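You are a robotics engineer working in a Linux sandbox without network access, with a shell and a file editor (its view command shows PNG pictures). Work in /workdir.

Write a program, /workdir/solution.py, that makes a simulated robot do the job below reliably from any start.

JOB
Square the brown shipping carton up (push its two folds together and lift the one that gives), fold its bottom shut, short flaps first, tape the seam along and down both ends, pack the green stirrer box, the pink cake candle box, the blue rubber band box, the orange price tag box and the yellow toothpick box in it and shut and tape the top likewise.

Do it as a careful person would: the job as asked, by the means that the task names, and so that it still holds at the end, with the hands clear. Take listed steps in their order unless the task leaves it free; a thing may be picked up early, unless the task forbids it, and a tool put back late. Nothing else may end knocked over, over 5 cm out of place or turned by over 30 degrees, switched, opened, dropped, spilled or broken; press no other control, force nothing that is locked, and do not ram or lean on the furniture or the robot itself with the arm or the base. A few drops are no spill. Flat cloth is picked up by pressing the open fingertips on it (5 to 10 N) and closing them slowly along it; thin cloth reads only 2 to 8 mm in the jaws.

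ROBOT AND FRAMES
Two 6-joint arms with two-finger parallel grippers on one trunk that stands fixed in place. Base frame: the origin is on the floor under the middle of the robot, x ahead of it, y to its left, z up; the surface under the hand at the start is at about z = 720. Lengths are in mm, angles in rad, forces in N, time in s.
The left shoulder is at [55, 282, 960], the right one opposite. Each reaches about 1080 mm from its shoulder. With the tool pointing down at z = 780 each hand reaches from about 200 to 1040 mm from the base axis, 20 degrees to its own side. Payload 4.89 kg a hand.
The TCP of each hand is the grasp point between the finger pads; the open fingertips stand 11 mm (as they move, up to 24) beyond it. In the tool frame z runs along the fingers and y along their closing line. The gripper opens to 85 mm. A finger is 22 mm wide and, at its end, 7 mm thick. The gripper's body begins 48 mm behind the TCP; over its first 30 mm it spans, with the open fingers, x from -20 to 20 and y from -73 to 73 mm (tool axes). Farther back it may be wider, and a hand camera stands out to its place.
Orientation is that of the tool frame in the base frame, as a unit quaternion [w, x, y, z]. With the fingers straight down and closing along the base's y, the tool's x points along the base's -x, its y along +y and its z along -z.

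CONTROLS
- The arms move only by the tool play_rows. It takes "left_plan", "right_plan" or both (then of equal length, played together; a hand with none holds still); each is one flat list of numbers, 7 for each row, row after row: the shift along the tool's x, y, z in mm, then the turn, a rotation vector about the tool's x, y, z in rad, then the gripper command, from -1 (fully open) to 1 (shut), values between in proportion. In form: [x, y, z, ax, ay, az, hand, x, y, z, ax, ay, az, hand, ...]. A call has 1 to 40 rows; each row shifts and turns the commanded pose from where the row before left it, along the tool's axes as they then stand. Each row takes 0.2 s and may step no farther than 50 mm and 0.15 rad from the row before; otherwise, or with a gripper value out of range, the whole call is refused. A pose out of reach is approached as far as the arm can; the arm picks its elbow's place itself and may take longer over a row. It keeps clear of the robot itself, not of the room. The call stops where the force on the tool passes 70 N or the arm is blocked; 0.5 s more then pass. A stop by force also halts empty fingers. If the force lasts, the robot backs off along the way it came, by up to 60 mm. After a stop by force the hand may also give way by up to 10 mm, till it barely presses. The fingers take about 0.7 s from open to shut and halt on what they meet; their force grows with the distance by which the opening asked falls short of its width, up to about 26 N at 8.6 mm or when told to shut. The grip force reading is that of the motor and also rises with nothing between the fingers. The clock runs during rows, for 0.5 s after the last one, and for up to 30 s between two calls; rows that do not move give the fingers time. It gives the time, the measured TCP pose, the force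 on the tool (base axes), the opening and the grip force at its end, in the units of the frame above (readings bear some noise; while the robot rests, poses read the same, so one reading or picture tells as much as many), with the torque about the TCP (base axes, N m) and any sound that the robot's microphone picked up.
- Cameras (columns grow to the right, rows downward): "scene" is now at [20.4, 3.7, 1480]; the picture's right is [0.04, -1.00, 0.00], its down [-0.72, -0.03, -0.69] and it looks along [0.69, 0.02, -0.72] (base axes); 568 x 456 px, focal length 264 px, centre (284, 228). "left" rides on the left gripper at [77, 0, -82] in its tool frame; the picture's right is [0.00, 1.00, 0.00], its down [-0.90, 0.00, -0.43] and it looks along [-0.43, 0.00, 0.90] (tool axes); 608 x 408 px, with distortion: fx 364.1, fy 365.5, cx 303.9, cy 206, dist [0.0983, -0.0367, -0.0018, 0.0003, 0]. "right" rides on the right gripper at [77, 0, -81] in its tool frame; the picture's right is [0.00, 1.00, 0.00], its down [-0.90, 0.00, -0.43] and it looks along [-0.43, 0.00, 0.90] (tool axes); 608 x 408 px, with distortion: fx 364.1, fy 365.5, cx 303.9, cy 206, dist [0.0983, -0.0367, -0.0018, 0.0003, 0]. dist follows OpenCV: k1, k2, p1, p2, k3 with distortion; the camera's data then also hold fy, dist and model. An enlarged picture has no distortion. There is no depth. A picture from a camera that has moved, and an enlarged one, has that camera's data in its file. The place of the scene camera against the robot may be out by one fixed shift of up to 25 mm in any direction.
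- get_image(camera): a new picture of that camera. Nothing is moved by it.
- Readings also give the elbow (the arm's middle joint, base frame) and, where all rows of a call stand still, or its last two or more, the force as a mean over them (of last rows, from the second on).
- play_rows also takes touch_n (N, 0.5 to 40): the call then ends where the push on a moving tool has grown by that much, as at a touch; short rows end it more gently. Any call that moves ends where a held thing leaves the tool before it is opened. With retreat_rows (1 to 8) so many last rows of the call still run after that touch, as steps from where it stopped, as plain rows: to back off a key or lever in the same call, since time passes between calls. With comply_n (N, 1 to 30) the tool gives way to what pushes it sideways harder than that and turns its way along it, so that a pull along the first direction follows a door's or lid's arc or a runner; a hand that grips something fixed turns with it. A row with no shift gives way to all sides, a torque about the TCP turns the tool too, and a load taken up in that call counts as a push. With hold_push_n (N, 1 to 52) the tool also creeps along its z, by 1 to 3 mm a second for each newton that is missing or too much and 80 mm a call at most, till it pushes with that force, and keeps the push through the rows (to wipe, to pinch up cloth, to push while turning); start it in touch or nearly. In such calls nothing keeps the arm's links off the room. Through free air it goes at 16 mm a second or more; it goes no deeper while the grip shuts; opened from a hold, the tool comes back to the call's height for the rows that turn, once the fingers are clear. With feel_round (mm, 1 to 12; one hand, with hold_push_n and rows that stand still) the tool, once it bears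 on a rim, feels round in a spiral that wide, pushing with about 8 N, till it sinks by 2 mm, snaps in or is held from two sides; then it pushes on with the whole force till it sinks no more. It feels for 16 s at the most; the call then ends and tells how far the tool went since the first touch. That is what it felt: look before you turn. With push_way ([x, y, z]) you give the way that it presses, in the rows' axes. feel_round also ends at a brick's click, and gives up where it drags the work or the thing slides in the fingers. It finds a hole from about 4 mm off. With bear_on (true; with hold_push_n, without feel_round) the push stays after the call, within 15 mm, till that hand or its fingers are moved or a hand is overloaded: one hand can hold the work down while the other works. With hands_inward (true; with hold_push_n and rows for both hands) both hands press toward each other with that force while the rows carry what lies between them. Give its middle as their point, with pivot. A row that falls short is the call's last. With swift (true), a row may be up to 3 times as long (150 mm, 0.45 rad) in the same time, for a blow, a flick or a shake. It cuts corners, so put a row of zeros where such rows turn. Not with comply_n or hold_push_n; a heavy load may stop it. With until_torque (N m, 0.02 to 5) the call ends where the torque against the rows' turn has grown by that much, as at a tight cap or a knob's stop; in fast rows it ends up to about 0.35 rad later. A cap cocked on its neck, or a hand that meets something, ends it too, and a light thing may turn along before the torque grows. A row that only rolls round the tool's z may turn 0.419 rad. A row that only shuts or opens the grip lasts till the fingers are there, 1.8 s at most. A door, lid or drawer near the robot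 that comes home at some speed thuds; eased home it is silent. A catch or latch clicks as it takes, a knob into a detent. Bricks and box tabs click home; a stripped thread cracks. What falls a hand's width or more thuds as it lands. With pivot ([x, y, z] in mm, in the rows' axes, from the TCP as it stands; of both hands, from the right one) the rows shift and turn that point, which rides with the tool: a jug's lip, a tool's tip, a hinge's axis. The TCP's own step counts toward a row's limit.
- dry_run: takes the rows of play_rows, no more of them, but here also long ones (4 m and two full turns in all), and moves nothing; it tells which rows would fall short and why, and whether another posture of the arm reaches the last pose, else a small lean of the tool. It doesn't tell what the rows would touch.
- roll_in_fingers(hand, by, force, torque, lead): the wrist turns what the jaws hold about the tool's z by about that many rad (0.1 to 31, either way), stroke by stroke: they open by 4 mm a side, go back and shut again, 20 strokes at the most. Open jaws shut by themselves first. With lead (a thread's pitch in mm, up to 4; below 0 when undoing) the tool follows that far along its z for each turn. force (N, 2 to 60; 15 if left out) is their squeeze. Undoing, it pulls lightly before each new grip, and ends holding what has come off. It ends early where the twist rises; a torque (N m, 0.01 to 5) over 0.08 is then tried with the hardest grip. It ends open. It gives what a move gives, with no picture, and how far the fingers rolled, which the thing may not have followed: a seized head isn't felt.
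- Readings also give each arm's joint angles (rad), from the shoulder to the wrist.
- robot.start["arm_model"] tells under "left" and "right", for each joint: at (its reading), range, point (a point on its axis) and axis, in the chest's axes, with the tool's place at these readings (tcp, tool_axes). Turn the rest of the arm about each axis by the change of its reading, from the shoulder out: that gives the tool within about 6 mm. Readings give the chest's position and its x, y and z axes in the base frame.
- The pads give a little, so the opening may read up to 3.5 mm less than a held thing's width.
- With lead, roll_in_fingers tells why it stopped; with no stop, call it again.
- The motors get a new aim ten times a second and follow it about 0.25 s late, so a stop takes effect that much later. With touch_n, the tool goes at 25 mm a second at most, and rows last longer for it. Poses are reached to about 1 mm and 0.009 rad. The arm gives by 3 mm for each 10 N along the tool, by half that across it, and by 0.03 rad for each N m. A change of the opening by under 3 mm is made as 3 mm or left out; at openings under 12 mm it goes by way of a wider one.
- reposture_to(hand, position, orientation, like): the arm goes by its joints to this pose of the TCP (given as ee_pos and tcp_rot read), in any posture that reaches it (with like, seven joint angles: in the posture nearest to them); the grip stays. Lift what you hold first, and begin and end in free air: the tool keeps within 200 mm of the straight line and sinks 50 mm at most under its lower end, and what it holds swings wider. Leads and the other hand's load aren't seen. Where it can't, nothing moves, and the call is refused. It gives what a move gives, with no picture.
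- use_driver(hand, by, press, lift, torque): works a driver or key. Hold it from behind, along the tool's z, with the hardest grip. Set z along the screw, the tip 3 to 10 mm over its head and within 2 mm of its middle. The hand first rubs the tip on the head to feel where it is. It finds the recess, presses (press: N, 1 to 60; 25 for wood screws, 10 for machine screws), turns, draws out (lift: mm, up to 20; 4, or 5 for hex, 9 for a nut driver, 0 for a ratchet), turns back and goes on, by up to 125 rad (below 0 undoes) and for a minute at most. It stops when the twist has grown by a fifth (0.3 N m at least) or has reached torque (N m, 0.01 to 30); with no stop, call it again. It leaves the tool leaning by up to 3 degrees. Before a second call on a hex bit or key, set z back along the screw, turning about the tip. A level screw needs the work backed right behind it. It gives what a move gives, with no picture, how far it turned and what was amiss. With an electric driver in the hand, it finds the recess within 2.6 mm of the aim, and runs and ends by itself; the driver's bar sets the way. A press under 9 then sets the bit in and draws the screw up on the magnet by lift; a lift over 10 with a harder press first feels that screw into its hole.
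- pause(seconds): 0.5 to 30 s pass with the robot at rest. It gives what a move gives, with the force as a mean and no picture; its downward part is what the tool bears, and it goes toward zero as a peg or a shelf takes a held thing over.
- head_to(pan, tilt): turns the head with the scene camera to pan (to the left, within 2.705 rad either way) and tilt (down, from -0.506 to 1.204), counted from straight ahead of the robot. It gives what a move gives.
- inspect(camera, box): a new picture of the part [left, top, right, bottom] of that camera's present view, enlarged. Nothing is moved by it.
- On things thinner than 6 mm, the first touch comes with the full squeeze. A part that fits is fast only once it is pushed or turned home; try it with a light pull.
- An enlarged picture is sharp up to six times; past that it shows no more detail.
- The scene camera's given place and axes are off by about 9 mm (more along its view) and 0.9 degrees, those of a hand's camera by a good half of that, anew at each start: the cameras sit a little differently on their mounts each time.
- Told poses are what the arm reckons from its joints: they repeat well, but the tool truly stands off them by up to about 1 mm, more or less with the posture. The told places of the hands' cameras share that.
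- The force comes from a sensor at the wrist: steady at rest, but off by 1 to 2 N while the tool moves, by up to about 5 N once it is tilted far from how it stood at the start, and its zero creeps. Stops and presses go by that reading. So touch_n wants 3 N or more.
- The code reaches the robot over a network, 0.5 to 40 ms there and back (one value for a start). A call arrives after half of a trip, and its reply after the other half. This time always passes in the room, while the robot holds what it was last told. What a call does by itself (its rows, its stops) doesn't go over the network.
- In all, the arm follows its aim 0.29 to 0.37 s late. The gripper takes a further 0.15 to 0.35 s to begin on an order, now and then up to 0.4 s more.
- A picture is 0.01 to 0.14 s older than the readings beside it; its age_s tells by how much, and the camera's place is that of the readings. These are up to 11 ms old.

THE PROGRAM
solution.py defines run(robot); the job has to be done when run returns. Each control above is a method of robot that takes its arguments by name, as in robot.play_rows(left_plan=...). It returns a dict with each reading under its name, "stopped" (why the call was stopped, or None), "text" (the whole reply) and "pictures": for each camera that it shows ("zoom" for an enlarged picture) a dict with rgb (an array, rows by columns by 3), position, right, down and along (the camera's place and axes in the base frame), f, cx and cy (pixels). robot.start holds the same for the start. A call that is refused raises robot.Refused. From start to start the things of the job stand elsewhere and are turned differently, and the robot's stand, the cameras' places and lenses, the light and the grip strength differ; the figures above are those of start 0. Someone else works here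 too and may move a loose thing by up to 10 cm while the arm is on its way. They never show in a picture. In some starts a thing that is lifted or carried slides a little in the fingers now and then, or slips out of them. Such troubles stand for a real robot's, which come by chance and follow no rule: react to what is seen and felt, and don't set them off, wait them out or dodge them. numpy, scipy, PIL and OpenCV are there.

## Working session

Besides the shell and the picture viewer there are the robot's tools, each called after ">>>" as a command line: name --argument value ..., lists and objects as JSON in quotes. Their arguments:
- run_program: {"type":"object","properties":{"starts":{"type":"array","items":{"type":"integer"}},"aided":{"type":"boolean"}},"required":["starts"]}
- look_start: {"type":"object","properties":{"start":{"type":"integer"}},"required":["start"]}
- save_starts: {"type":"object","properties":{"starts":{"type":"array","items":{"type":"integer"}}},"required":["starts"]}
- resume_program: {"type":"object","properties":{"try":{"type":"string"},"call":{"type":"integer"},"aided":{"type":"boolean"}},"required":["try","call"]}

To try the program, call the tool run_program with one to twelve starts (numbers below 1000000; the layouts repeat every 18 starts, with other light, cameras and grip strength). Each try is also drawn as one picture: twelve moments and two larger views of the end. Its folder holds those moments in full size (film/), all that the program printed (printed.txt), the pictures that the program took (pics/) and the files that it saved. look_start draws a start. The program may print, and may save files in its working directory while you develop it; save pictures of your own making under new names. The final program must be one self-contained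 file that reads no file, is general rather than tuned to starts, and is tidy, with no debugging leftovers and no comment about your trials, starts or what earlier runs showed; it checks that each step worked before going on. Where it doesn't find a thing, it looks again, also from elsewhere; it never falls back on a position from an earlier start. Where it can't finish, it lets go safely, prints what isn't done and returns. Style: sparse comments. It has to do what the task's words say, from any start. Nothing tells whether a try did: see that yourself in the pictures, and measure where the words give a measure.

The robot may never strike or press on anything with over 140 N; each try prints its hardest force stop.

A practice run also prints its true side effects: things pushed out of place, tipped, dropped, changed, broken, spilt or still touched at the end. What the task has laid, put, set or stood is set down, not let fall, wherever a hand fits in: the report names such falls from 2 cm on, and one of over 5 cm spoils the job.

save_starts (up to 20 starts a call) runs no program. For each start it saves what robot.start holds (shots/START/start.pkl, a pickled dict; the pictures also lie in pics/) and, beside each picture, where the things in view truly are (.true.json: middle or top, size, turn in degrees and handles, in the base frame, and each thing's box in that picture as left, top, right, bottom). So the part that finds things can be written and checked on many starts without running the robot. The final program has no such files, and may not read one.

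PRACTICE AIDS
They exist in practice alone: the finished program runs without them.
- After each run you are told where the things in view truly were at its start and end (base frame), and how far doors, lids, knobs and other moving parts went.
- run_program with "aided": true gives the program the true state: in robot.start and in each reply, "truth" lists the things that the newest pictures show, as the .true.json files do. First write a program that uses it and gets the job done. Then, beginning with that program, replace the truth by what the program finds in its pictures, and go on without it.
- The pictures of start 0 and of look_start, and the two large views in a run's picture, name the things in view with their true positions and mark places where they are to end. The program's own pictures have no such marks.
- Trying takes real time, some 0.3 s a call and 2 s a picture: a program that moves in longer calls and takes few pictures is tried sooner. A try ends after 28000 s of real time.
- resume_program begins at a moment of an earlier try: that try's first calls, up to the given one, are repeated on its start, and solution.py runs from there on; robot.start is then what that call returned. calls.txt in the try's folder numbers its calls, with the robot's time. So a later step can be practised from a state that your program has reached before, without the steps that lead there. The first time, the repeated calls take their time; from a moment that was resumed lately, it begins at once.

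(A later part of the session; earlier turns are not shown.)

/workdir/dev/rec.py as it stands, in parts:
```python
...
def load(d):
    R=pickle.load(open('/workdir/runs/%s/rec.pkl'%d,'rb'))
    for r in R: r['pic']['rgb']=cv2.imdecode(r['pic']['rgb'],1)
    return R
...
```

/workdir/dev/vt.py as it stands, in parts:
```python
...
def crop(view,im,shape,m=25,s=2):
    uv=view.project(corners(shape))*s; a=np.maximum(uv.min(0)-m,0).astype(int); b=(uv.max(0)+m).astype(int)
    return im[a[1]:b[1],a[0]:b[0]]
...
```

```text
truly, parts that move: brown shipping carton right bottom flap turns from 90 (shut) to 0 (open) degrees: -0 at the start, -0 to 91.4 on the way, 89.7 at the end; brown shipping carton right wall turns from 90 (shut) to 0 (open) degrees: 2 at the start, 2 to 135 on the way, 87.2 at the end; brown shipping carton back bottom flap turns from 90 (shut) to 0 (open) degrees: 0 at the start, 0 to 90.4 on the way, 90 at the end; brown shipping carton back wall turns from 90 (shut) to 0 (open) degrees: 178 at the start, 45 to 178 on the way, 92.8 at the end; brown shipping carton right top flap turns from 90 (shut) to 0 (open) degrees: -0 at the start, -0 to 0.3 on the way, 0.3 at the end; brown shipping carton back top flap turns from 90 (shut) to 0 (open) degrees: 0 at the start, 0 to 3.3 on the way, 0.7 at the end; lid front flap turns from 74 (shut) to 0 (open) degrees: 16.5 at the start, 16.5 to 16.5 on the way, 16.5 at the end; lid front flap turns from 74 (shut) to 0 (open) degrees: 9.6 at the start, 9.6 to 9.6 on the way, 9.6 at the end
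dropped A 9 15 159.7
[]

start 8004: the program ran to its end; ended at 230 s after 150 calls; force stops 0; side effects: none; picture: runs/070_start8004/film.png
truly, at the start (base frame, mm): brown shipping carton middle [795.0, 8.0, 722.0], turned -72.0 degrees; green stirrer box middle [708.0, 220.0, 747.0], turned 69.0 degrees; brown shipping carton inside top [752.0, -5.0, 793.0], turned -72.0 degrees; pink cake candle box middle [810.0, 222.0, 745.0], turned -86.0 degrees; blue rubber band box middle [845.0, -316.0, 749.0], turned -91.0 degrees; orange price tag box middle [898.0, 199.0, 746.0], turned 126.0 degrees; yellow toothpick box middle [755.0, -320.0, 747.0], turned -85.0 degrees; brown shipping carton back bottom flap middle [755.0, -151.0, 731.0], turned to 0.0 degrees (shut 90.0, open 0.0); brown shipping carton right bottom flap middle [769.0, -184.0, 724.0], turned to -0.0 degrees (shut 90.0, open 0.0); short goods board middle [803.0, -318.0, 726.0], turned -88.0 degrees; long goods board middle [850.0, 222.0, 730.0], turned -90.0 degrees; brown shipping carton left bottom flap middle [706.0, 17.0, 728.0], turned to 0.0 degrees (shut 90.0, open 0.0); brown shipping carton left wall middle [784.0, 42.0, 728.0], turned to 2.0 degrees (shut 90.0, open 0.0); brown shipping carton back wall middle [837.0, -125.0, 731.0], turned to 178.0 degrees (shut 90.0, open 0.0); brown shipping carton front bottom flap middle [713.0, -18.0, 722.0], turned to 0.0 degrees (shut 90.0, open 0.0); brown shipping carton left top flap middle [863.0, 67.0, 728.0], turned to 0.0 degrees (shut 90.0, open 0.0)
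truly, at the end (base frame, mm): brown shipping carton middle [744.0, 23.0, 841.0], turned -176.0 degrees; green stirrer box middle [708.0, 220.0, 747.0], turned 69.0 degrees; brown shipping carton inside top [749.0, -48.0, 886.0], turned -176.0 degrees; pink cake candle box middle [810.0, 222.0, 745.0], turned -86.0 degrees; blue rubber band box middle [845.0, -316.0, 749.0], turned -91.0 degrees; orange price tag box middle [898.0, 199.0, 746.0], turned 126.0 degrees; yellow toothpick box middle [755.0, -320.0, 747.0], turned -85.0 degrees; brown shipping carton front bottom flap middle [747.0, -12.0, 892.0], turned to 90.3 degrees (shut 90.0, open 0.0); brown shipping carton left bottom flap middle [817.0, -42.0, 888.0], turned to 90.0 degrees (shut 90.0, open 0.0); brown shipping carton right bottom flap middle [675.0, -55.0, 888.0], turned to 90.0 degrees (shut 90.0, open 0.0); brown shipping carton back bottom flap middle [745.0, -85.0, 892.0], turned to 90.2 degrees (shut 90.0, open 0.0); brown shipping carton left wall middle [852.0, -41.0, 841.0], turned to 87.2 degrees (shut 90.0, open 0.0); brown shipping carton front top flap middle [744.0, 22.0, 755.0], turned to 1.5 degrees (shut 90.0, open 0.0); brown shipping carton right wall middle [639.0, -56.0, 841.0], turned to 87.2 degrees (shut 90.0, open 0.0); long goods board middle [850.0, 222.0, 730.0], turned -90.0 degrees; brown shipping carton back wall middle [747.0, -120.0, 841.0], turned to 92.8 degrees (shut 90.0, open 0.0)
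truly, parts that move: brown shipping carton back bottom flap turns from 90 (shut) to 0 (open) degrees: 0 at the start, 0 to 90.3 on the way, 90.2 at the end; brown shipping carton right bottom flap turns from 90 (shut) to 0 (open) degrees: -0 at the start, -0 to 90.7 on the way, 90 at the end; brown shipping carton left bottom flap turns from 90 (shut) to 0 (open) degrees: 0 at the start, 0 to 91.5 on the way, 90 at the end; brown shipping carton left wall turns from 90 (shut) to 0 (open) degrees: 2 at the start, 2 to 134.7 on the way, 87.2 at the end; brown shipping carton back wall turns from 90 (shut) to 0 (open) degrees: 178 at the start, 45.3 to 178 on the way, 92.8 at the end; brown shipping carton front bottom flap turns from 90 (shut) to 0 (open) degrees: 0 at the start, 0 to 90.3 on the way, 90.3 at the end; brown shipping carton left top flap turns from 90 (shut) to 0 (open) degrees: 0 at the start, 0 to 0 on the way, 0 at the end; brown shipping carton front top flap turns from 90 (shut) to 0 (open) degrees: 0 at the start, 0 to 2.8 on the way, 1.5 at the end
dropped C 4 6 223.6
[]

start 8005: the program ran to its end; ended at 245 s after 158 calls; force stops 0; side effects: none; picture: runs/070_start8005/film.png
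truly, at the start (base frame, mm): brown shipping carton middle [792.0, 17.0, 722.0], turned -99.0 degrees; green stirrer box middle [725.0, 222.0, 747.0], turned -92.0 degrees; brown shipping carton inside top [748.0, 24.0, 793.0], turned -99.0 degrees; pink cake candle box middle [810.0, 222.0, 745.0], turned -86.0 degrees; blue rubber band box middle [840.0, -330.0, 749.0], turned -95.0 degrees; orange price tag box middle [897.0, 265.0, 746.0], turned -80.0 degrees; yellow toothpick box middle [750.0, -327.0, 747.0], turned -89.0 degrees; brown shipping carton right bottom flap middle [682.0, -142.0, 724.0], turned to -0.0 degrees (shut 90.0, open 0.0); brown shipping carton back bottom flap middle [684.0, -107.0, 731.0], turned to 0.0 degrees (shut 90.0, open 0.0); short goods board middle [798.0, -329.0, 726.0], turned -92.0 degrees; brown shipping carton right wall middle [763.0, -156.0, 724.0], turned to 2.0 degrees (shut 90.0, open 0.0); brown shipping carton back wall middle [769.0, -121.0, 731.0], turned to 178.0 degrees (shut 90.0, open 0.0); brown shipping carton right top flap middle [845.0, -169.0, 724.0], turned to -0.0 degrees (shut 90.0, open 0.0); brown shipping carton left bottom flap middle [716.0, 65.0, 728.0], turned to 0.0 degrees (shut 90.0, open 0.0); long goods board middle [850.0, 222.0, 730.0], turned -90.0 degrees; brown shipping carton back top flap middle [854.0, -135.0, 731.0], turned to 0.0 degrees (shut 90.0, open 0.0)
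truly, at the end (base frame, mm): brown shipping carton middle [737.0, 75.0, 841.0], turned -163.0 degrees; green stirrer box middle [725.0, 222.0, 747.0], turned -92.0 degrees; brown shipping carton inside top [759.0, 7.0, 886.0], turned -163.0 degrees; pink cake candle box middle [810.0, 222.0, 745.0], turned -86.0 degrees; blue rubber band box middle [840.0, -330.0, 749.0], turned -95.0 degrees; orange price tag box middle [897.0, 265.0, 746.0], turned -80.0 degrees; yellow toothpick box middle [750.0, -327.0, 747.0], turned -89.0 degrees; brown shipping carton front bottom flap middle [748.0, 41.0, 892.0], turned to 90.3 degrees (shut 90.0, open 0.0); brown shipping carton left bottom flap middle [823.0, 28.0, 888.0], turned to 90.0 degrees (shut 90.0, open 0.0); brown shipping carton back bottom flap middle [763.0, -30.0, 892.0], turned to 90.2 degrees (shut 90.0, open 0.0); brown shipping carton right bottom flap middle [688.0, -17.0, 888.0], turned to 90.0 degrees (shut 90.0, open 0.0); brown shipping carton left wall middle [858.0, 37.0, 841.0], turned to 87.2 degrees (shut 90.0, open 0.0); brown shipping carton right wall middle [654.0, -26.0, 841.0], turned to 87.2 degrees (shut 90.0, open 0.0); brown shipping carton front top flap middle [737.0, 74.0, 755.0], turned to 1.4 degrees (shut 90.0, open 0.0); brown shipping carton back wall middle [774.0, -64.0, 841.0], turned to 92.8 degrees (shut 90.0, open 0.0); brown shipping carton left top flap middle [858.0, 37.0, 759.0], turned to 0.0 degrees (shut 90.0, open 0.0)
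truly, parts that move: brown shipping carton right bottom flap turns from 90 (shut) to 0 (open) degrees: -0 at the start, -0 to 91.8 on the way, 90 at the end; brown shipping carton back bottom flap turns from 90 (shut) to 0 (open) degrees: 0 at the start, 0 to 90.4 on the way, 90.2 at the end; brown shipping carton right wall turns from 90 (shut) to 0 (open) degrees: 2 at the start, 2 to 135 on the way, 87.2 at the end; brown shipping carton back wall turns from 90 (shut) to 0 (open) degrees: 178 at the start, 45 to 178 on the way, 92.8 at the end; brown shipping carton right top flap turns from 90 (shut) to 0 (open) degrees: -0 at the start, -0 to 0.1 on the way, 0.1 at the end; brown shipping carton left bottom flap turns from 90 (shut) to 0 (open) degrees: 0 at the start, 0 to 91.6 on the way, 90 at the end; brown shipping carton back top flap turns from 90 (shut) to 0 (open) degrees: 0 at the start, 0 to 3.2 on the way, 1.9 at the end; brown shipping carton left wall turns from 90 (shut) to 0 (open) degrees: 2 at the start, 2 to 135 on the way, 87.2 at the end
dropped D 0 19 239.0
[]

start 8006: the program ran to its end; ended at 222 s after 143 calls; force stops 0; side effects: tape gun on the floor; picture: runs/070_start8006/film.png
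truly, at the start (base frame, mm): brown shipping carton middle [769.0, 6.0, 722.0], turned -93.0 degrees; green stirrer box middle [611.0, 241.0, 747.0], turned -76.0 degrees; brown shipping carton inside top [725.0, 9.0, 793.0], turned -93.0 degrees; pink cake candle box middle [710.0, 222.0, 745.0], turned -86.0 degrees; blue rubber band box middle [759.0, -325.0, 749.0], turned -99.0 degrees; orange price tag box middle [792.0, 222.0, 746.0], turned -93.0 degrees; yellow toothpick box middle [670.0, -315.0, 747.0], turned -93.0 degrees; brown shipping carton back bottom flap middle [675.0, -129.0, 731.0], turned to 0.0 degrees (shut 90.0, open 0.0); brown shipping carton back wall middle [761.0, -134.0, 731.0], turned to 178.0 degrees (shut 90.0, open 0.0); long goods board middle [750.0, 222.0, 730.0], turned -90.0 degrees; short goods board middle [717.0, -320.0, 726.0], turned -96.0 degrees; brown shipping carton front bottom flap middle [683.0, 11.0, 722.0], turned to 0.0 degrees (shut 90.0, open 0.0); brown shipping carton left bottom flap middle [689.0, 46.0, 728.0], turned to 0.0 degrees (shut 90.0, open 0.0); brown shipping carton back top flap middle [847.0, -138.0, 731.0], turned to 0.0 degrees (shut 90.0, open 0.0); rubber ball middle [875.0, 222.0, 754.0], turned -90.0 degrees; brown shipping carton left wall middle [771.0, 41.0, 728.0], turned to 2.0 degrees (shut 90.0, open 0.0)
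truly, at the end (base frame, mm): brown shipping carton middle [702.0, 13.0, 841.0], turned 179.0 degrees; green stirrer box middle [611.0, 241.0, 747.0], turned -76.0 degrees; brown shipping carton inside top [701.0, -59.0, 886.0], turned 179.0 degrees; pink cake candle box middle [710.0, 222.0, 745.0], turned -86.0 degrees; blue rubber band box middle [759.0, -325.0, 749.0], turned -99.0 degrees; orange price tag box middle [792.0, 222.0, 746.0], turned -93.0 degrees; yellow toothpick box middle [670.0, -315.0, 747.0], turned -93.0 degrees; brown shipping carton front bottom flap middle [701.0, -23.0, 892.0], turned to 90.3 degrees (shut 90.0, open 0.0); brown shipping carton right bottom flap middle [626.0, -59.0, 888.0], turned to 90.1 degrees (shut 90.0, open 0.0); brown shipping carton left bottom flap middle [769.0, -58.0, 888.0], turned to 90.1 degrees (shut 90.0, open 0.0); brown shipping carton back bottom flap middle [694.0, -95.0, 892.0], turned to 90.5 degrees (shut 90.0, open 0.0); brown shipping carton right wall middle [591.0, -58.0, 841.0], turned to 87.2 degrees (shut 90.0, open 0.0); brown shipping carton front top flap middle [702.0, 12.0, 755.0], turned to 1.1 degrees (shut 90.0, open 0.0); brown shipping carton left wall middle [804.0, -60.0, 841.0], turned to 87.2 degrees (shut 90.0, open 0.0); long goods board middle [750.0, 222.0, 730.0], turned -90.0 degrees; rubber ball middle [875.0, 222.0, 754.0], turned -90.0 degrees
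truly, parts that move: brown shipping carton back bottom flap turns from 90 (shut) to 0 (open) degrees: 0 at the start, 0 to 90.5 on the way, 90.5 at the end; brown shipping carton back wall turns from 90 (shut) to 0 (open) degrees: 178 at the start, 45 to 178 on the way, 92.8 at the end; brown shipping carton front bottom flap turns from 90 (shut) to 0 (open) degrees: 0 at the start, 0 to 90.3 on the way, 90.3 at the end; brown shipping carton left bottom flap turns from 90 (shut) to 0 (open) degrees: 0 at the start, 0 to 91.3 on the way, 90.1 at the end; brown shipping carton back top flap turns from 90 (shut) to 0 (open) degrees: 0 at the start, -0.1 to 3.1 on the way, 0.7 at the end; brown shipping carton left wall turns from 90 (shut) to 0 (open) degrees: 2 at the start, 2 to 135 on the way, 87.2 at the end; brown shipping carton right bottom flap turns from 90 (shut) to 0 (open) degrees: -0 at the start, -0 to 91.2 on the way, 90.1 at the end; brown shipping carton right wall turns from 90 (shut) to 0 (open) degrees: 2 at the start, 2 to 135 on the way, 87.2 at the end
dropped C 0 6 215.6
[]

start 8007: the program ran to its end; ended at 199 s after 133 calls; force stops 0; side effects: order carton back bottom is still touched; order carton front bottom is still touched; picture: runs/070_start8007/film.png
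truly, at the start (base frame, mm): brown shipping carton middle [762.0, -97.0, 722.0], turned -96.0 degrees; green stirrer box middle [609.0, 152.0, 747.0], turned -104.0 degrees; brown shipping carton inside top [718.0, -93.0, 793.0], turned -96.0 degrees; pink cake candle box middle [707.0, 113.0, 745.0], turned -88.0 degrees; blue rubber band box middle [745.0, -402.0, 749.0], turned -95.0 degrees; orange price tag box middle [789.0, 110.0, 746.0], turned -95.0 degrees; yellow toothpick box middle [655.0, -398.0, 747.0], turned -89.0 degrees; short goods board middle [703.0, -401.0, 726.0], turned -92.0 degrees; brown shipping carton right bottom flap middle [663.0, -263.0, 724.0], turned to -0.0 degrees (shut 90.0, open 0.0); brown shipping carton back bottom flap middle [662.0, -228.0, 731.0], turned to 0.0 degrees (shut 90.0, open 0.0); brown shipping carton right wall middle [745.0, -272.0, 724.0], turned to 2.0 degrees (shut 90.0, open 0.0); brown shipping carton back wall middle [748.0, -237.0, 731.0], turned to 178.0 degrees (shut 90.0, open 0.0); long goods board middle [747.0, 112.0, 730.0], turned -92.0 degrees; red tape gun middle [760.0, -573.0, 749.0], turned 10.0 degrees; brown shipping carton right top flap middle [827.0, -280.0, 724.0], turned to -0.0 degrees (shut 90.0, open 0.0); brown shipping carton back top flap middle [834.0, -245.0, 731.0], turned to 0.0 degrees (shut 90.0, open 0.0)
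truly, at the end (base frame, mm): brown shipping carton middle [695.0, -46.0, 841.0], turned -180.0 degrees; green stirrer box middle [609.0, 152.0, 747.0], turned -104.0 degrees; brown shipping carton inside top [695.0, -118.0, 886.0], turned -180.0 degrees; pink cake candle box middle [707.0, 113.0, 745.0], turned -88.0 degrees; blue rubber band box middle [745.0, -402.0, 749.0], turned -95.0 degrees; orange price tag box middle [789.0, 110.0, 746.0], turned -95.0 degrees; yellow toothpick box middle [655.0, -398.0, 747.0], turned -89.0 degrees; brown shipping carton right bottom flap middle [621.0, -120.0, 888.0], turned to 90.0 degrees (shut 90.0, open 0.0); brown shipping carton right wall middle [585.0, -118.0, 841.0], turned to 87.2 degrees (shut 90.0, open 0.0); brown shipping carton back bottom flap middle [689.0, -154.0, 892.0], turned to 90.3 degrees (shut 90.0, open 0.0); brown shipping carton front bottom flap middle [695.0, -82.0, 892.0], turned to 90.3 degrees (shut 90.0, open 0.0); brown shipping carton back wall middle [689.0, -190.0, 841.0], turned to 92.8 degrees (shut 90.0, open 0.0); brown shipping carton left bottom flap middle [763.0, -116.0, 888.0], turned to 90.0 degrees (shut 90.0, open 0.0); brown shipping carton right top flap middle [585.0, -118.0, 759.0], turned to 0.1 degrees (shut 90.0, open 0.0); brown shipping carton back top flap middle [689.0, -190.0, 755.0], turned to 0.5 degrees (shut 90.0, open 0.0); brown shipping carton front top flap middle [695.0, -47.0, 755.0], turned to 1.4 degrees (shut 90.0, open 0.0)
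truly, parts that move: brown shipping carton right bottom flap turns from 90 (shut) to 0 (open) degrees: -0 at the start, -0 to 91.5 on the way, 90 at the end; brown shipping carton back bottom flap turns from 90 (shut) to 0 (open) degrees: 0 at the start, 0 to 90.4 on the way, 90.3 at the end; brown shipping carton right wall turns from 90 (shut) to 0 (open) degrees: 2 at the start, 2 to 134.9 on the way, 87.2 at the end; brown shipping carton back wall turns from 90 (shut) to 0 (open) degrees: 178 at the start, 45.1 to 178 on the way, 92.8 at the end; brown shipping carton right top flap turns from 90 (shut) to 0 (open) degrees: -0 at the start, -0 to 0.1 on the way, 0.1 at the end; brown shipping carton back top flap turns from 90 (shut) to 0 (open) degrees: 0 at the start, -0.1 to 2.1 on the way, 0.5 at the end; brown shipping carton left bottom flap turns from 90 (shut) to 0 (open) degrees: 0 at the start, 0 to 92.1 on the way, 90 at the end; brown shipping carton left wall turns from 90 (shut) to 0 (open) degrees: 2 at the start, 2 to 134.9 on the way, 87.2 at the end
dropped B 4 9 192.7
[]

start 8008: the program ran to its end; ended at 228 s after 149 calls; force stops 0; side effects: none; picture: runs/070_start8008/film.png
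truly, at the start (base frame, mm): brown shipping carton middle [793.0, -46.0, 722.0], turned -89.0 degrees; green stirrer box middle [662.0, 178.0, 747.0], turned -94.0 degrees; brown shipping carton inside top [749.0, -47.0, 793.0], turned -89.0 degrees; pink cake candle box middle [747.0, 176.0, 745.0], turned -88.0 degrees; blue rubber band box middle [764.0, -378.0, 749.0], turned -95.0 degrees; orange price tag box middle [829.0, 174.0, 746.0], turned -95.0 degrees; yellow toothpick box middle [674.0, -376.0, 747.0], turned -89.0 degrees; long goods board middle [787.0, 175.0, 730.0], turned -92.0 degrees; brown shipping carton back bottom flap middle [709.0, -188.0, 731.0], turned to 0.0 degrees (shut 90.0, open 0.0); rubber ball middle [912.0, 171.0, 754.0], turned -92.0 degrees; brown shipping carton front bottom flap middle [707.0, -48.0, 722.0], turned to 0.0 degrees (shut 90.0, open 0.0); brown shipping carton left bottom flap middle [710.0, -13.0, 728.0], turned to 0.0 degrees (shut 90.0, open 0.0); short goods board middle [722.0, -377.0, 726.0], turned -92.0 degrees; brown shipping carton back wall middle [796.0, -186.0, 731.0], turned to 178.0 degrees (shut 90.0, open 0.0)
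truly, at the end (base frame, mm): brown shipping carton middle [699.0, -27.0, 841.0], turned -176.0 degrees; green stirrer box middle [662.0, 178.0, 747.0], turned -94.0 degrees; brown shipping carton inside top [705.0, -98.0, 886.0], turned -176.0 degrees; pink cake candle box middle [747.0, 176.0, 745.0], turned -88.0 degrees; blue rubber band box middle [764.0, -378.0, 749.0], turned -95.0 degrees; orange price tag box middle [829.0, 174.0, 746.0], turned -95.0 degrees; yellow toothpick box middle [674.0, -376.0, 747.0], turned -89.0 degrees; brown shipping carton front bottom flap middle [702.0, -62.0, 892.0], turned to 90.3 degrees (shut 90.0, open 0.0); brown shipping carton left bottom flap middle [772.0, -92.0, 888.0], turned to 90.0 degrees (shut 90.0, open 0.0); brown shipping carton right bottom flap middle [631.0, -106.0, 888.0], turned to 90.0 degrees (shut 90.0, open 0.0); brown shipping carton back bottom flap middle [701.0, -135.0, 892.0], turned to 90.2 degrees (shut 90.0, open 0.0); brown shipping carton left wall middle [808.0, -91.0, 841.0], turned to 87.2 degrees (shut 90.0, open 0.0); brown shipping carton front top flap middle [700.0, -28.0, 755.0], turned to 1.5 degrees (shut 90.0, open 0.0); brown shipping carton right wall middle [595.0, -107.0, 841.0], turned to 87.2 degrees (shut 90.0, open 0.0); long goods board middle [787.0, 175.0, 730.0], turned -92.0 degrees; brown shipping carton back wall middle [704.0, -171.0, 841.0], turned to 92.8 degrees (shut 90.0, open 0.0)
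truly, parts that move: brown shipping carton back bottom flap turns from 90 (shut) to 0 (open) degrees: 0 at the start, 0 to 90.4 on the way, 90.2 at the end; brown shipping carton front bottom flap turns from 90 (shut) to 0 (open) degrees: 0 at the start, 0 to 90.3 on the way, 90.3 at the end; brown shipping carton left bottom flap turns from 90 (shut) to 0 (open) degrees: 0 at the start, 0 to 93.8 on the way, 90 at the end; brown shipping carton back wall turns from 90 (shut) to 0 (open) degrees: 178 at the start, 45 to 178 on the way, 92.8 at the end; brown shipping carton right bottom flap turns from 90 (shut) to 0 (open) degrees: -0 at the start, -0 to 91.7 on the way, 90 at the end; brown shipping carton left wall turns from 90 (shut) to 0 (open) degrees: 2 at the start, 2 to 135 on the way, 87.2 at the end; brown shipping carton right wall turns from 90 (shut) to 0 (open) degrees: 2 at the start, 2 to 135 on the way, 87.2 at the end; brown shipping carton back top flap turns from 90 (shut) to 0 (open) degrees: 0 at the start, -0.2 to 2.5 on the way, 0.8 at the end
dropped C 3 6 221.5
[]

start 8009: the program ran to its end; ended at 225 s after 147 calls; force stops 0; side effects: none; picture: runs/070_start8009/film.png
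truly, at the start (base frame, mm): brown shipping carton middle [769.0, -8.0, 722.0], turned -84.0 degrees; green stirrer box middle [673.0, 216.0, 747.0], turned -90.0 degrees; brown shipping carton inside top [725.0, -12.0, 793.0], turned -84.0 degrees; pink cake candle box middle [758.0, 218.0, 745.0], turned -84.0 degrees; blue rubber band box middle [805.0, -317.0, 749.0], turned -92.0 degrees; orange price tag box middle [840.0, 221.0, 746.0], turned -91.0 degrees; yellow toothpick box middle [715.0, -319.0, 747.0], turned -86.0 degrees; long goods board middle [798.0, 220.0, 730.0], turned -88.0 degrees; short goods board middle [763.0, -318.0, 726.0], turned -89.0 degrees; brown shipping carton back bottom flap middle [698.0, -156.0, 731.0], turned to 0.0 degrees (shut 90.0, open 0.0); rubber ball middle [923.0, 224.0, 754.0], turned -88.0 degrees; brown shipping carton back wall middle [784.0, -147.0, 731.0], turned to 178.0 degrees (shut 90.0, open 0.0); brown shipping carton left bottom flap middle [683.0, 19.0, 728.0], turned to 0.0 degrees (shut 90.0, open 0.0); brown shipping carton left wall middle [765.0, 27.0, 728.0], turned to 2.0 degrees (shut 90.0, open 0.0); red tape gun middle [808.0, -483.0, 749.0], turned 11.0 degrees; brown shipping carton front bottom flap middle [683.0, -17.0, 722.0], turned to 0.0 degrees (shut 90.0, open 0.0)
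truly, at the end (base frame, mm): brown shipping carton middle [684.0, 74.0, 841.0], turned -170.0 degrees; green stirrer box middle [673.0, 216.0, 747.0], turned -90.0 degrees; brown shipping carton inside top [696.0, 3.0, 886.0], turned -170.0 degrees; pink cake candle box middle [758.0, 218.0, 745.0], turned -84.0 degrees; blue rubber band box middle [805.0, -317.0, 749.0], turned -92.0 degrees; orange price tag box middle [840.0, 221.0, 746.0], turned -91.0 degrees; yellow toothpick box middle [715.0, -361.0, 747.0], turned -111.0 degrees; brown shipping carton front bottom flap middle [690.0, 38.0, 892.0], turned to 90.3 degrees (shut 90.0, open 0.0); brown shipping carton left bottom flap middle [763.0, 16.0, 888.0], turned to 90.0 degrees (shut 90.0, open 0.0); brown shipping carton right bottom flap middle [623.0, -12.0, 888.0], turned to 90.0 degrees (shut 90.0, open 0.0); brown shipping carton back bottom flap middle [696.0, -34.0, 892.0], turned to 90.2 degrees (shut 90.0, open 0.0); brown shipping carton left wall middle [798.0, 21.0, 841.0], turned to 87.2 degrees (shut 90.0, open 0.0); brown shipping carton right wall middle [588.0, -16.0, 841.0], turned to 87.2 degrees (shut 90.0, open 0.0); brown shipping carton front top flap middle [684.0, 73.0, 755.0], turned to 1.4 degrees (shut 90.0, open 0.0); brown shipping carton back wall middle [702.0, -69.0, 841.0], turned to 92.8 degrees (shut 90.0, open 0.0); brown shipping carton left top flap middle [798.0, 21.0, 759.0], turned to 0.0 degrees (shut 90.0, open 0.0)
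truly, parts that move: brown shipping carton back bottom flap turns from 90 (shut) to 0 (open) degrees: 0 at the start, 0 to 90.4 on the way, 90.2 at the end; brown shipping carton back wall turns from 90 (shut) to 0 (open) degrees: 178 at the start, 45 to 178 on the way, 92.8 at the end; brown shipping carton left bottom flap turns from 90 (shut) to 0 (open) degrees: 0 at the start, 0 to 93.4 on the way, 90 at the end; brown shipping carton left wall turns from 90 (shut) to 0 (open) degrees: 2 at the start, 2 to 135 on the way, 87.2 at the end; brown shipping carton front bottom flap turns from 90 (shut) to 0 (open) degrees: 0 at the start, 0 to 90.3 on the way, 90.3 at the end; brown shipping carton right bottom flap turns from 90 (shut) to 0 (open) degrees: -0 at the start, -0 to 92.2 on the way, 90 at the end; brown shipping carton left top flap turns from 90 (shut) to 0 (open) degrees: 0 at the start, 0 to 0 on the way, 0 at the end; brown shipping carton right wall turns from 90 (shut) to 0 (open) degrees: 2 at the start, 2 to 135 on the way, 87.2 at the end
dropped D 0 19 219.0
[]

start 8010: the program ran to its end; ended at 183 s after 117 calls; force stops 0; side effects: order carton back bottom is still touched; order carton front bottom is still touched; picture: runs/070_start8010/film.png
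truly, at the start (base frame, mm): brown shipping carton middle [739.0, 10.0, 722.0], turned -96.0 degrees; green stirrer box middle [625.0, 222.0, 747.0], turned -92.0 degrees; brown shipping carton inside top [695.0, 14.0, 793.0], turned -96.0 degrees; pink cake candle box middle [710.0, 222.0, 745.0], turned -86.0 degrees; blue rubber band box middle [755.0, -306.0, 749.0], turned -96.0 degrees; orange price tag box middle [792.0, 222.0, 746.0], turned -93.0 degrees; yellow toothpick box middle [665.0, -302.0, 747.0], turned -90.0 degrees; long goods board middle [750.0, 222.0, 730.0], turned -90.0 degrees; short goods board middle [713.0, -304.0, 726.0], turned -93.0 degrees; brown shipping carton right bottom flap middle [640.0, -156.0, 724.0], turned to -0.0 degrees (shut 90.0, open 0.0); brown shipping carton back bottom flap middle [640.0, -121.0, 731.0], turned to 0.0 degrees (shut 90.0, open 0.0); brown shipping carton right wall middle [722.0, -165.0, 724.0], turned to 2.0 degrees (shut 90.0, open 0.0); rubber ball middle [875.0, 222.0, 754.0], turned -90.0 degrees; brown shipping carton back wall middle [726.0, -129.0, 731.0], turned to 178.0 degrees (shut 90.0, open 0.0); brown shipping carton right top flap middle [804.0, -172.0, 724.0], turned to -0.0 degrees (shut 90.0, open 0.0); brown shipping carton left bottom flap middle [661.0, 53.0, 728.0], turned to 0.0 degrees (shut 90.0, open 0.0)
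truly, at the end (base frame, mm): brown shipping carton middle [693.0, 24.0, 841.0], turned -178.0 degrees; green stirrer box middle [625.0, 222.0, 747.0], turned -92.0 degrees; brown shipping carton inside top [696.0, -48.0, 886.0], turned -178.0 degrees; pink cake candle box middle [710.0, 222.0, 745.0], turned -86.0 degrees; blue rubber band box middle [695.0, -318.0, 749.0], turned -91.0 degrees; orange price tag box middle [792.0, 222.0, 746.0], turned -93.0 degrees; yellow toothpick box middle [648.0, -304.0, 747.0], turned -93.0 degrees; brown shipping carton right bottom flap middle [621.0, -51.0, 888.0], turned to 90.0 degrees (shut 90.0, open 0.0); brown shipping carton right wall middle [586.0, -51.0, 841.0], turned to 87.2 degrees (shut 90.0, open 0.0); brown shipping carton back bottom flap middle [690.0, -84.0, 892.0], turned to 90.3 degrees (shut 90.0, open 0.0); brown shipping carton front bottom flap middle [694.0, -11.0, 892.0], turned to 90.3 degrees (shut 90.0, open 0.0); brown shipping carton back wall middle [691.0, -119.0, 841.0], turned to 92.8 degrees (shut 90.0, open 0.0); brown shipping carton left bottom flap middle [763.0, -44.0, 888.0], turned to 90.0 degrees (shut 90.0, open 0.0); brown shipping carton right top flap middle [586.0, -51.0, 759.0], turned to 0.1 degrees (shut 90.0, open 0.0); brown shipping carton back top flap middle [691.0, -119.0, 755.0], turned to 1.0 degrees (shut 90.0, open 0.0); brown shipping carton front top flap middle [693.0, 24.0, 755.0], turned to 0.9 degrees (shut 90.0, open 0.0)
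truly, parts that move: brown shipping carton right bottom flap turns from 90 (shut) to 0 (open) degrees: -0 at the start, -0 to 92.4 on the way, 90 at the end; brown shipping carton back bottom flap turns from 90 (shut) to 0 (open) degrees: 0 at the start, 0 to 90.4 on the way, 90.3 at the end; brown shipping carton right wall turns from 90 (shut) to 0 (open) degrees: 2 at the start, 2 to 134.4 on the way, 87.2 at the end; brown shipping carton back wall turns from 90 (shut) to 0 (open) degrees: 178 at the start, 45.6 to 178 on the way, 92.8 at the end; brown shipping carton right top flap turns from 90 (shut) to 0 (open) degrees: -0 at the start, -0 to 0.1 on the way, 0.1 at the end; brown shipping carton left bottom flap turns from 90 (shut) to 0 (open) degrees: 0 at the start, 0 to 92.1 on the way, 90 at the end; brown shipping carton left wall turns from 90 (shut) to 0 (open) degrees: 2 at the start, 2 to 134.4 on the way, 87.2 at the end; brown shipping carton front bottom flap turns from 90 (shut) to 0 (open) degrees: 0 at the start, 0 to 90.3 on the way, 90.3 at the end
dropped A 6 15 177.2
[]

start 8011: the program ran to its end; ended at 243 s after 151 calls; force stops 0; side effects: none; picture: runs/070_start8011/film.png
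truly, at the start (base frame, mm): brown shipping carton middle [808.0, -48.0, 722.0], turned -91.0 degrees; green stirrer box middle [722.0, 189.0, 747.0], turned -95.0 degrees; brown shipping carton inside top [764.0, -47.0, 793.0], turned -91.0 degrees; pink cake candle box middle [807.0, 184.0, 745.0], turned -89.0 degrees; blue rubber band box middle [836.0, -373.0, 749.0], turned -100.0 degrees; orange price tag box middle [950.0, 115.0, 746.0], turned 2.0 degrees; yellow toothpick box middle [747.0, -362.0, 747.0], turned -94.0 degrees; brown shipping carton right bottom flap middle [723.0, -222.0, 724.0], turned to -0.0 degrees (shut 90.0, open 0.0); short goods board middle [795.0, -368.0, 726.0], turned -97.0 degrees; brown shipping carton back bottom flap middle [719.0, -186.0, 731.0], turned to 0.0 degrees (shut 90.0, open 0.0); brown shipping carton back wall middle [806.0, -188.0, 731.0], turned to 178.0 degrees (shut 90.0, open 0.0); brown shipping carton back top flap middle [892.0, -190.0, 731.0], turned to 0.0 degrees (shut 90.0, open 0.0); red tape gun middle [843.0, -517.0, 749.0], turned 3.0 degrees; brown shipping carton left bottom flap middle [727.0, -11.0, 728.0], turned to 0.0 degrees (shut 90.0, open 0.0); brown shipping carton front bottom flap middle [722.0, -47.0, 722.0], turned to 0.0 degrees (shut 90.0, open 0.0); brown shipping carton left wall middle [809.0, -13.0, 728.0], turned to 2.0 degrees (shut 90.0, open 0.0)
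truly, at the end (base frame, mm): brown shipping carton middle [755.0, -31.0, 841.0], turned 179.0 degrees; green stirrer box middle [722.0, 189.0, 747.0], turned -95.0 degrees; brown shipping carton inside top [753.0, -103.0, 886.0], turned 179.0 degrees; pink cake candle box middle [807.0, 184.0, 745.0], turned -89.0 degrees; blue rubber band box middle [830.0, -372.0, 749.0], turned -102.0 degrees; orange price tag box middle [950.0, 115.0, 746.0], turned 2.0 degrees; yellow toothpick box middle [747.0, -362.0, 747.0], turned -94.0 degrees; brown shipping carton front bottom flap middle [754.0, -67.0, 892.0], turned to 90.3 degrees (shut 90.0, open 0.0); brown shipping carton right bottom flap middle [679.0, -103.0, 888.0], turned to 90.0 degrees (shut 90.0, open 0.0); brown shipping carton left bottom flap middle [821.0, -103.0, 888.0], turned to 90.0 degrees (shut 90.0, open 0.0); brown shipping carton back bottom flap middle [746.0, -139.0, 892.0], turned to 90.2 degrees (shut 90.0, open 0.0); brown shipping carton right wall middle [643.0, -101.0, 841.0], turned to 87.2 degrees (shut 90.0, open 0.0); brown shipping carton front top flap middle [755.0, -32.0, 755.0], turned to 1.7 degrees (shut 90.0, open 0.0); brown shipping carton left wall middle [857.0, -106.0, 841.0], turned to 87.2 degrees (shut 90.0, open 0.0); long goods board middle [846.0, 181.0, 730.0], turned -93.0 degrees; brown shipping carton back wall middle [745.0, -175.0, 841.0], turned to 92.8 degrees (shut 90.0, open 0.0)
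truly, parts that move: brown shipping carton right bottom flap turns from 90 (shut) to 0 (open) degrees: -0 at the start, -0 to 91.5 on the way, 90 at the end; brown shipping carton back bottom flap turns from 90 (shut) to 0 (open) degrees: 0 at the start, 0 to 90.4 on the way, 90.2 at the end; brown shipping carton back wall turns from 90 (shut) to 0 (open) degrees: 178 at the start, 45.4 to 178 on the way, 92.8 at the end; brown shipping carton back top flap turns from 90 (shut) to 0 (open) degrees: 0 at the start, 0 to 3.4 on the way, 1.6 at the end; brown shipping carton left bottom flap turns from 90 (shut) to 0 (open) degrees: 0 at the start, 0 to 93.8 on the way, 90 at the end; brown shipping carton front bottom flap turns from 90 (shut) to 0 (open) degrees: 0 at the start, 0 to 90.3 on the way, 90.3 at the end; brown shipping carton left wall turns from 90 (shut) to 0 (open) degrees: 2 at the start, 2 to 134.6 on the way, 87.2 at the end; brown shipping carton left top flap turns from 90 (shut) to 0 (open) degrees: 0 at the start, 0 to 0 on the way, 0 at the end
dropped D 5 19 236.9
[]

start 8012: the program ran to its end; ended at 240 s after 151 calls; force stops 0; side effects: tape gun on the floor; picture: runs/070_start8012/film.png
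truly, at the start (base frame, mm): brown shipping carton middle [763.0, 9.0, 722.0], turned -90.0 degrees; green stirrer box middle [623.0, 222.0, 747.0], turned -94.0 degrees; brown shipping carton inside top [718.0, 9.0, 793.0], turned -90.0 degrees; pink cake candle box middle [708.0, 219.0, 745.0], turned -88.0 degrees; blue rubber band box middle [718.0, -304.0, 749.0], turned -91.0 degrees; orange price tag box middle [862.0, 269.0, 746.0], turned 177.0 degrees; yellow toothpick box middle [628.0, -307.0, 747.0], turned -85.0 degrees; short goods board middle [676.0, -306.0, 726.0], turned -88.0 degrees; brown shipping carton right wall middle [762.0, -166.0, 724.0], turned to 2.0 degrees (shut 90.0, open 0.0); brown shipping carton right bottom flap middle [680.0, -166.0, 724.0], turned to -0.0 degrees (shut 90.0, open 0.0); brown shipping carton back wall middle [762.0, -131.0, 731.0], turned to 178.0 degrees (shut 90.0, open 0.0); brown shipping carton back bottom flap middle [676.0, -131.0, 731.0], turned to 0.0 degrees (shut 90.0, open 0.0); brown shipping carton right top flap middle [845.0, -166.0, 724.0], turned to -0.0 degrees (shut 90.0, open 0.0); red tape gun middle [760.0, -473.0, 749.0], turned 10.0 degrees; brown shipping carton back top flap middle [849.0, -131.0, 731.0], turned to 0.0 degrees (shut 90.0, open 0.0); brown shipping carton front bottom flap middle [676.0, 9.0, 722.0], turned to 0.0 degrees (shut 90.0, open 0.0)
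truly, at the end (base frame, mm): brown shipping carton middle [706.0, 16.0, 841.0], turned 178.0 degrees; green stirrer box middle [623.0, 222.0, 747.0], turned -94.0 degrees; brown shipping carton inside top [703.0, -55.0, 886.0], turned 178.0 degrees; pink cake candle box middle [708.0, 219.0, 745.0], turned -88.0 degrees; blue rubber band box middle [718.0, -304.0, 749.0], turned -91.0 degrees; orange price tag box middle [862.0, 269.0, 746.0], turned 177.0 degrees; yellow toothpick box middle [628.0, -307.0, 747.0], turned -85.0 degrees; brown shipping carton front bottom flap middle [704.0, -19.0, 892.0], turned to 90.3 degrees (shut 90.0, open 0.0); brown shipping carton right bottom flap middle [629.0, -54.0, 888.0], turned to 90.1 degrees (shut 90.0, open 0.0); brown shipping carton left bottom flap middle [771.0, -56.0, 888.0], turned to 90.1 degrees (shut 90.0, open 0.0); brown shipping carton back bottom flap middle [695.0, -91.0, 892.0], turned to 90.4 degrees (shut 90.0, open 0.0); brown shipping carton right wall middle [593.0, -51.0, 841.0], turned to 87.2 degrees (shut 90.0, open 0.0); brown shipping carton front top flap middle [706.0, 16.0, 755.0], turned to 1.1 degrees (shut 90.0, open 0.0); brown shipping carton left wall middle [807.0, -59.0, 841.0], turned to 87.2 degrees (shut 90.0, open 0.0); long goods board middle [748.0, 217.0, 730.0], turned -92.0 degrees; rubber ball middle [873.0, 212.0, 754.0], turned -92.0 degrees
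truly, parts that move: brown shipping carton right wall turns from 90 (shut) to 0 (open) degrees: 2 at the start, 2 to 134 on the way, 87.2 at the end; brown shipping carton right bottom flap turns from 90 (shut) to 0 (open) degrees: -0 at the start, -0 to 91.3 on the way, 90.1 at the end; brown shipping carton back wall turns from 90 (shut) to 0 (open) degrees: 178 at the start, 46 to 178 on the way, 92.8 at the end; brown shipping carton back bottom flap turns from 90 (shut) to 0 (open) degrees: 0 at the start, 0 to 90.4 on the way, 90.4 at the end; brown shipping carton right top flap turns from 90 (shut) to 0 (open) degrees: -0 at the start, -0 to -0 on the way, 0 at the end; brown shipping carton back top flap turns from 90 (shut) to 0 (open) degrees: 0 at the start, 0 to 3.4 on the way, 1.4 at the end; brown shipping carton front bottom flap turns from 90 (shut) to 0 (open) degrees: 0 at the start, 0 to 90.3 on the way, 90.3 at the end; brown shipping carton left bottom flap turns from 90 (shut) to 0 (open) degrees: 0 at the start, 0 to 93.8 on the way, 90.1 at the end
dropped C 0 6 232.9
[]
```

```bash
cd /workdir; cp dev/old/final_d.py solution.py; python3 - <<'E'
import pickle,glob,cv2,numpy as np
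from PIL import Image, ImageDraw
W,H=400,300
m=Image.new('RGB',(W*4,H*3))
for i,d in enumerate(sorted(glob.glob('runs/070_*'))):
    R=pickle.load(open(d+'/rec.pkl','rb'))
    r=R[-2]; im=Image.fromarray(cv2.imdecode(r['pic']['rgb'],1))
    print(d[-4:],im.size,len(r['truth']),[t['name'][-10:] for t in r['truth']][-5:],len(R[-1]['truth']))
    w,h=im.size; im=im.crop((int(w*.15),int(h*.1),int(w*.95),int(h*.75))); im.thumbnail((W,H))
    ImageDraw.Draw(im).text((3,3),d[-4:]+' '+open(d+'/printed.txt').read()[:14],fill=(255,255,0))
    m.paste(im,((i%4)*W,(i//4)*H))
m.save('/tmp/m.png')
E
```

```text
8001 (568, 456) 16 ['right wall', ' left wall', 't top flap', 'oods board', ' back wall'] 16
8002 (568, 456) 16 [' back wall', 'ottom flap', 't top flap', 'k top flap', 't top flap'] 16
8003 (568, 456) 16 [' back wall', 'ottom flap', 't top flap', 'k top flap', ' left wall'] 16
8004 (568, 456) 16 [' left wall', 't top flap', 'right wall', 'oods board', ' back wall'] 16
8005 (568, 456) 16 [' left wall', 'right wall', 't top flap', ' back wall', 't top flap'] 16
8006 (568, 456) 16 ['right wall', 't top flap', ' left wall', 'oods board', 'ubber ball'] 16
8007 (568, 456) 16 [' back wall', 'ottom flap', 't top flap', 'k top flap', 't top flap'] 16
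8008 (568, 456) 16 [' left wall', 't top flap', 'right wall', 'oods board', ' back wall'] 16
8009 (568, 456) 16 [' left wall', 'right wall', 't top flap', ' back wall', 't top flap'] 16
8010 (568, 456) 16 [' back wall', 'ottom flap', 't top flap', 'k top flap', 't top flap'] 16
8011 (568, 456) 16 ['right wall', 't top flap', ' left wall', 'oods board', ' back wall'] 16
8012 (568, 456) 16 ['right wall', 't top flap', ' left wall', 'oods board', 'ubber ball'] 16
```

View /tmp/m.png

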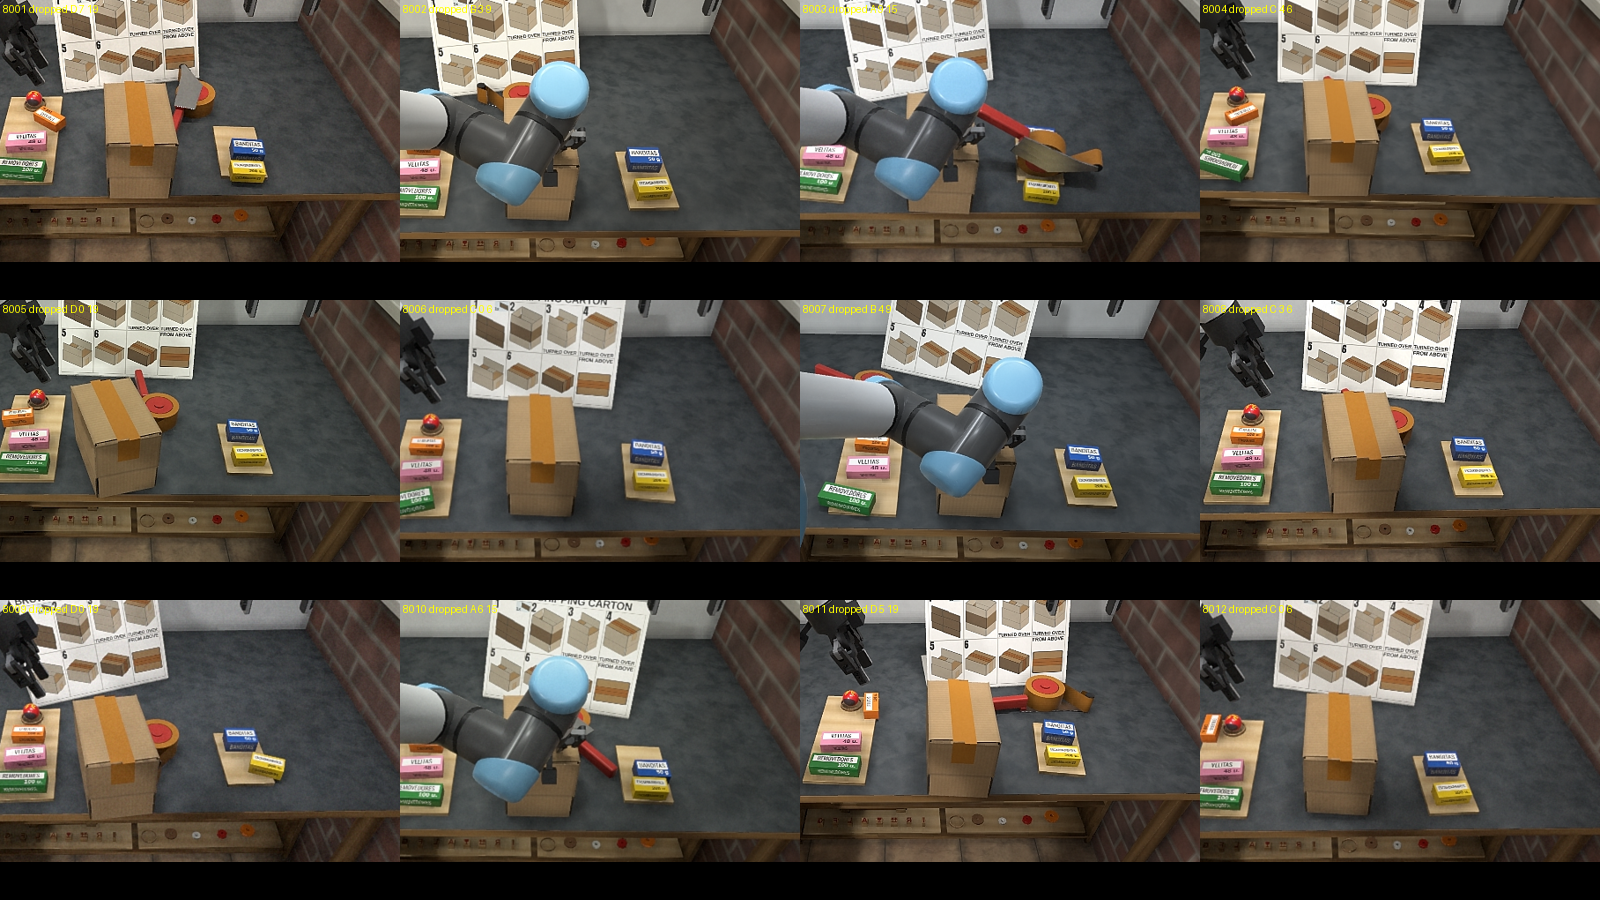

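```bash
cd /workdir; python3 - <<'E'
import pickle,glob,cv2,numpy as np
from PIL import Image, ImageDraw
W,H=400,270
m=Image.new('RGB',(W*4,H*3))
for i,d in enumerate(sorted(glob.glob('runs/070_*'))):
    R=pickle.load(open(d+'/rec.pkl','rb'))
    r=R[-1]; im=Image.fromarray(cv2.imdecode(r['pic']['rgb'],1))
    im.thumbnail((W,H))
    ImageDraw.Draw(im).text((3,3),d[-4:]+' '+open(d+'/printed.txt').read()[:14],fill=(255,255,0))
    m.paste(im,((i%4)*W,(i//4)*H))
m.save('/tmp/m.png')
E
ls dev; grep -n "def \|REC\|View(" dev/replay.py 2>/dev/null | head -20
```

```text
TR.pkl
base.py
build.py
cam.py
check.py
core.py
devlog.py
draw.py
ds.py
e.py
e_flaps.py
e_flip.py
e_sq.py
ends.py
ends2.py
eyes.py
fake.py
job.py
kin.py
l.sh
last.sh
main.py
margins.py
mont.py
off.py
old
pic.py
probe.py
rec.py
sight.py
starts.py
sub.py
tall.py
tc.py
tcal.py
things.py
truth.py
tt.py
vt.py
x1.py
x10.py
x11.py
x12.py
x13.py
x14.py
x2.py
x3.py
x4.py
x5.py
x6.py
x7.py
x8.py
x9.py
```

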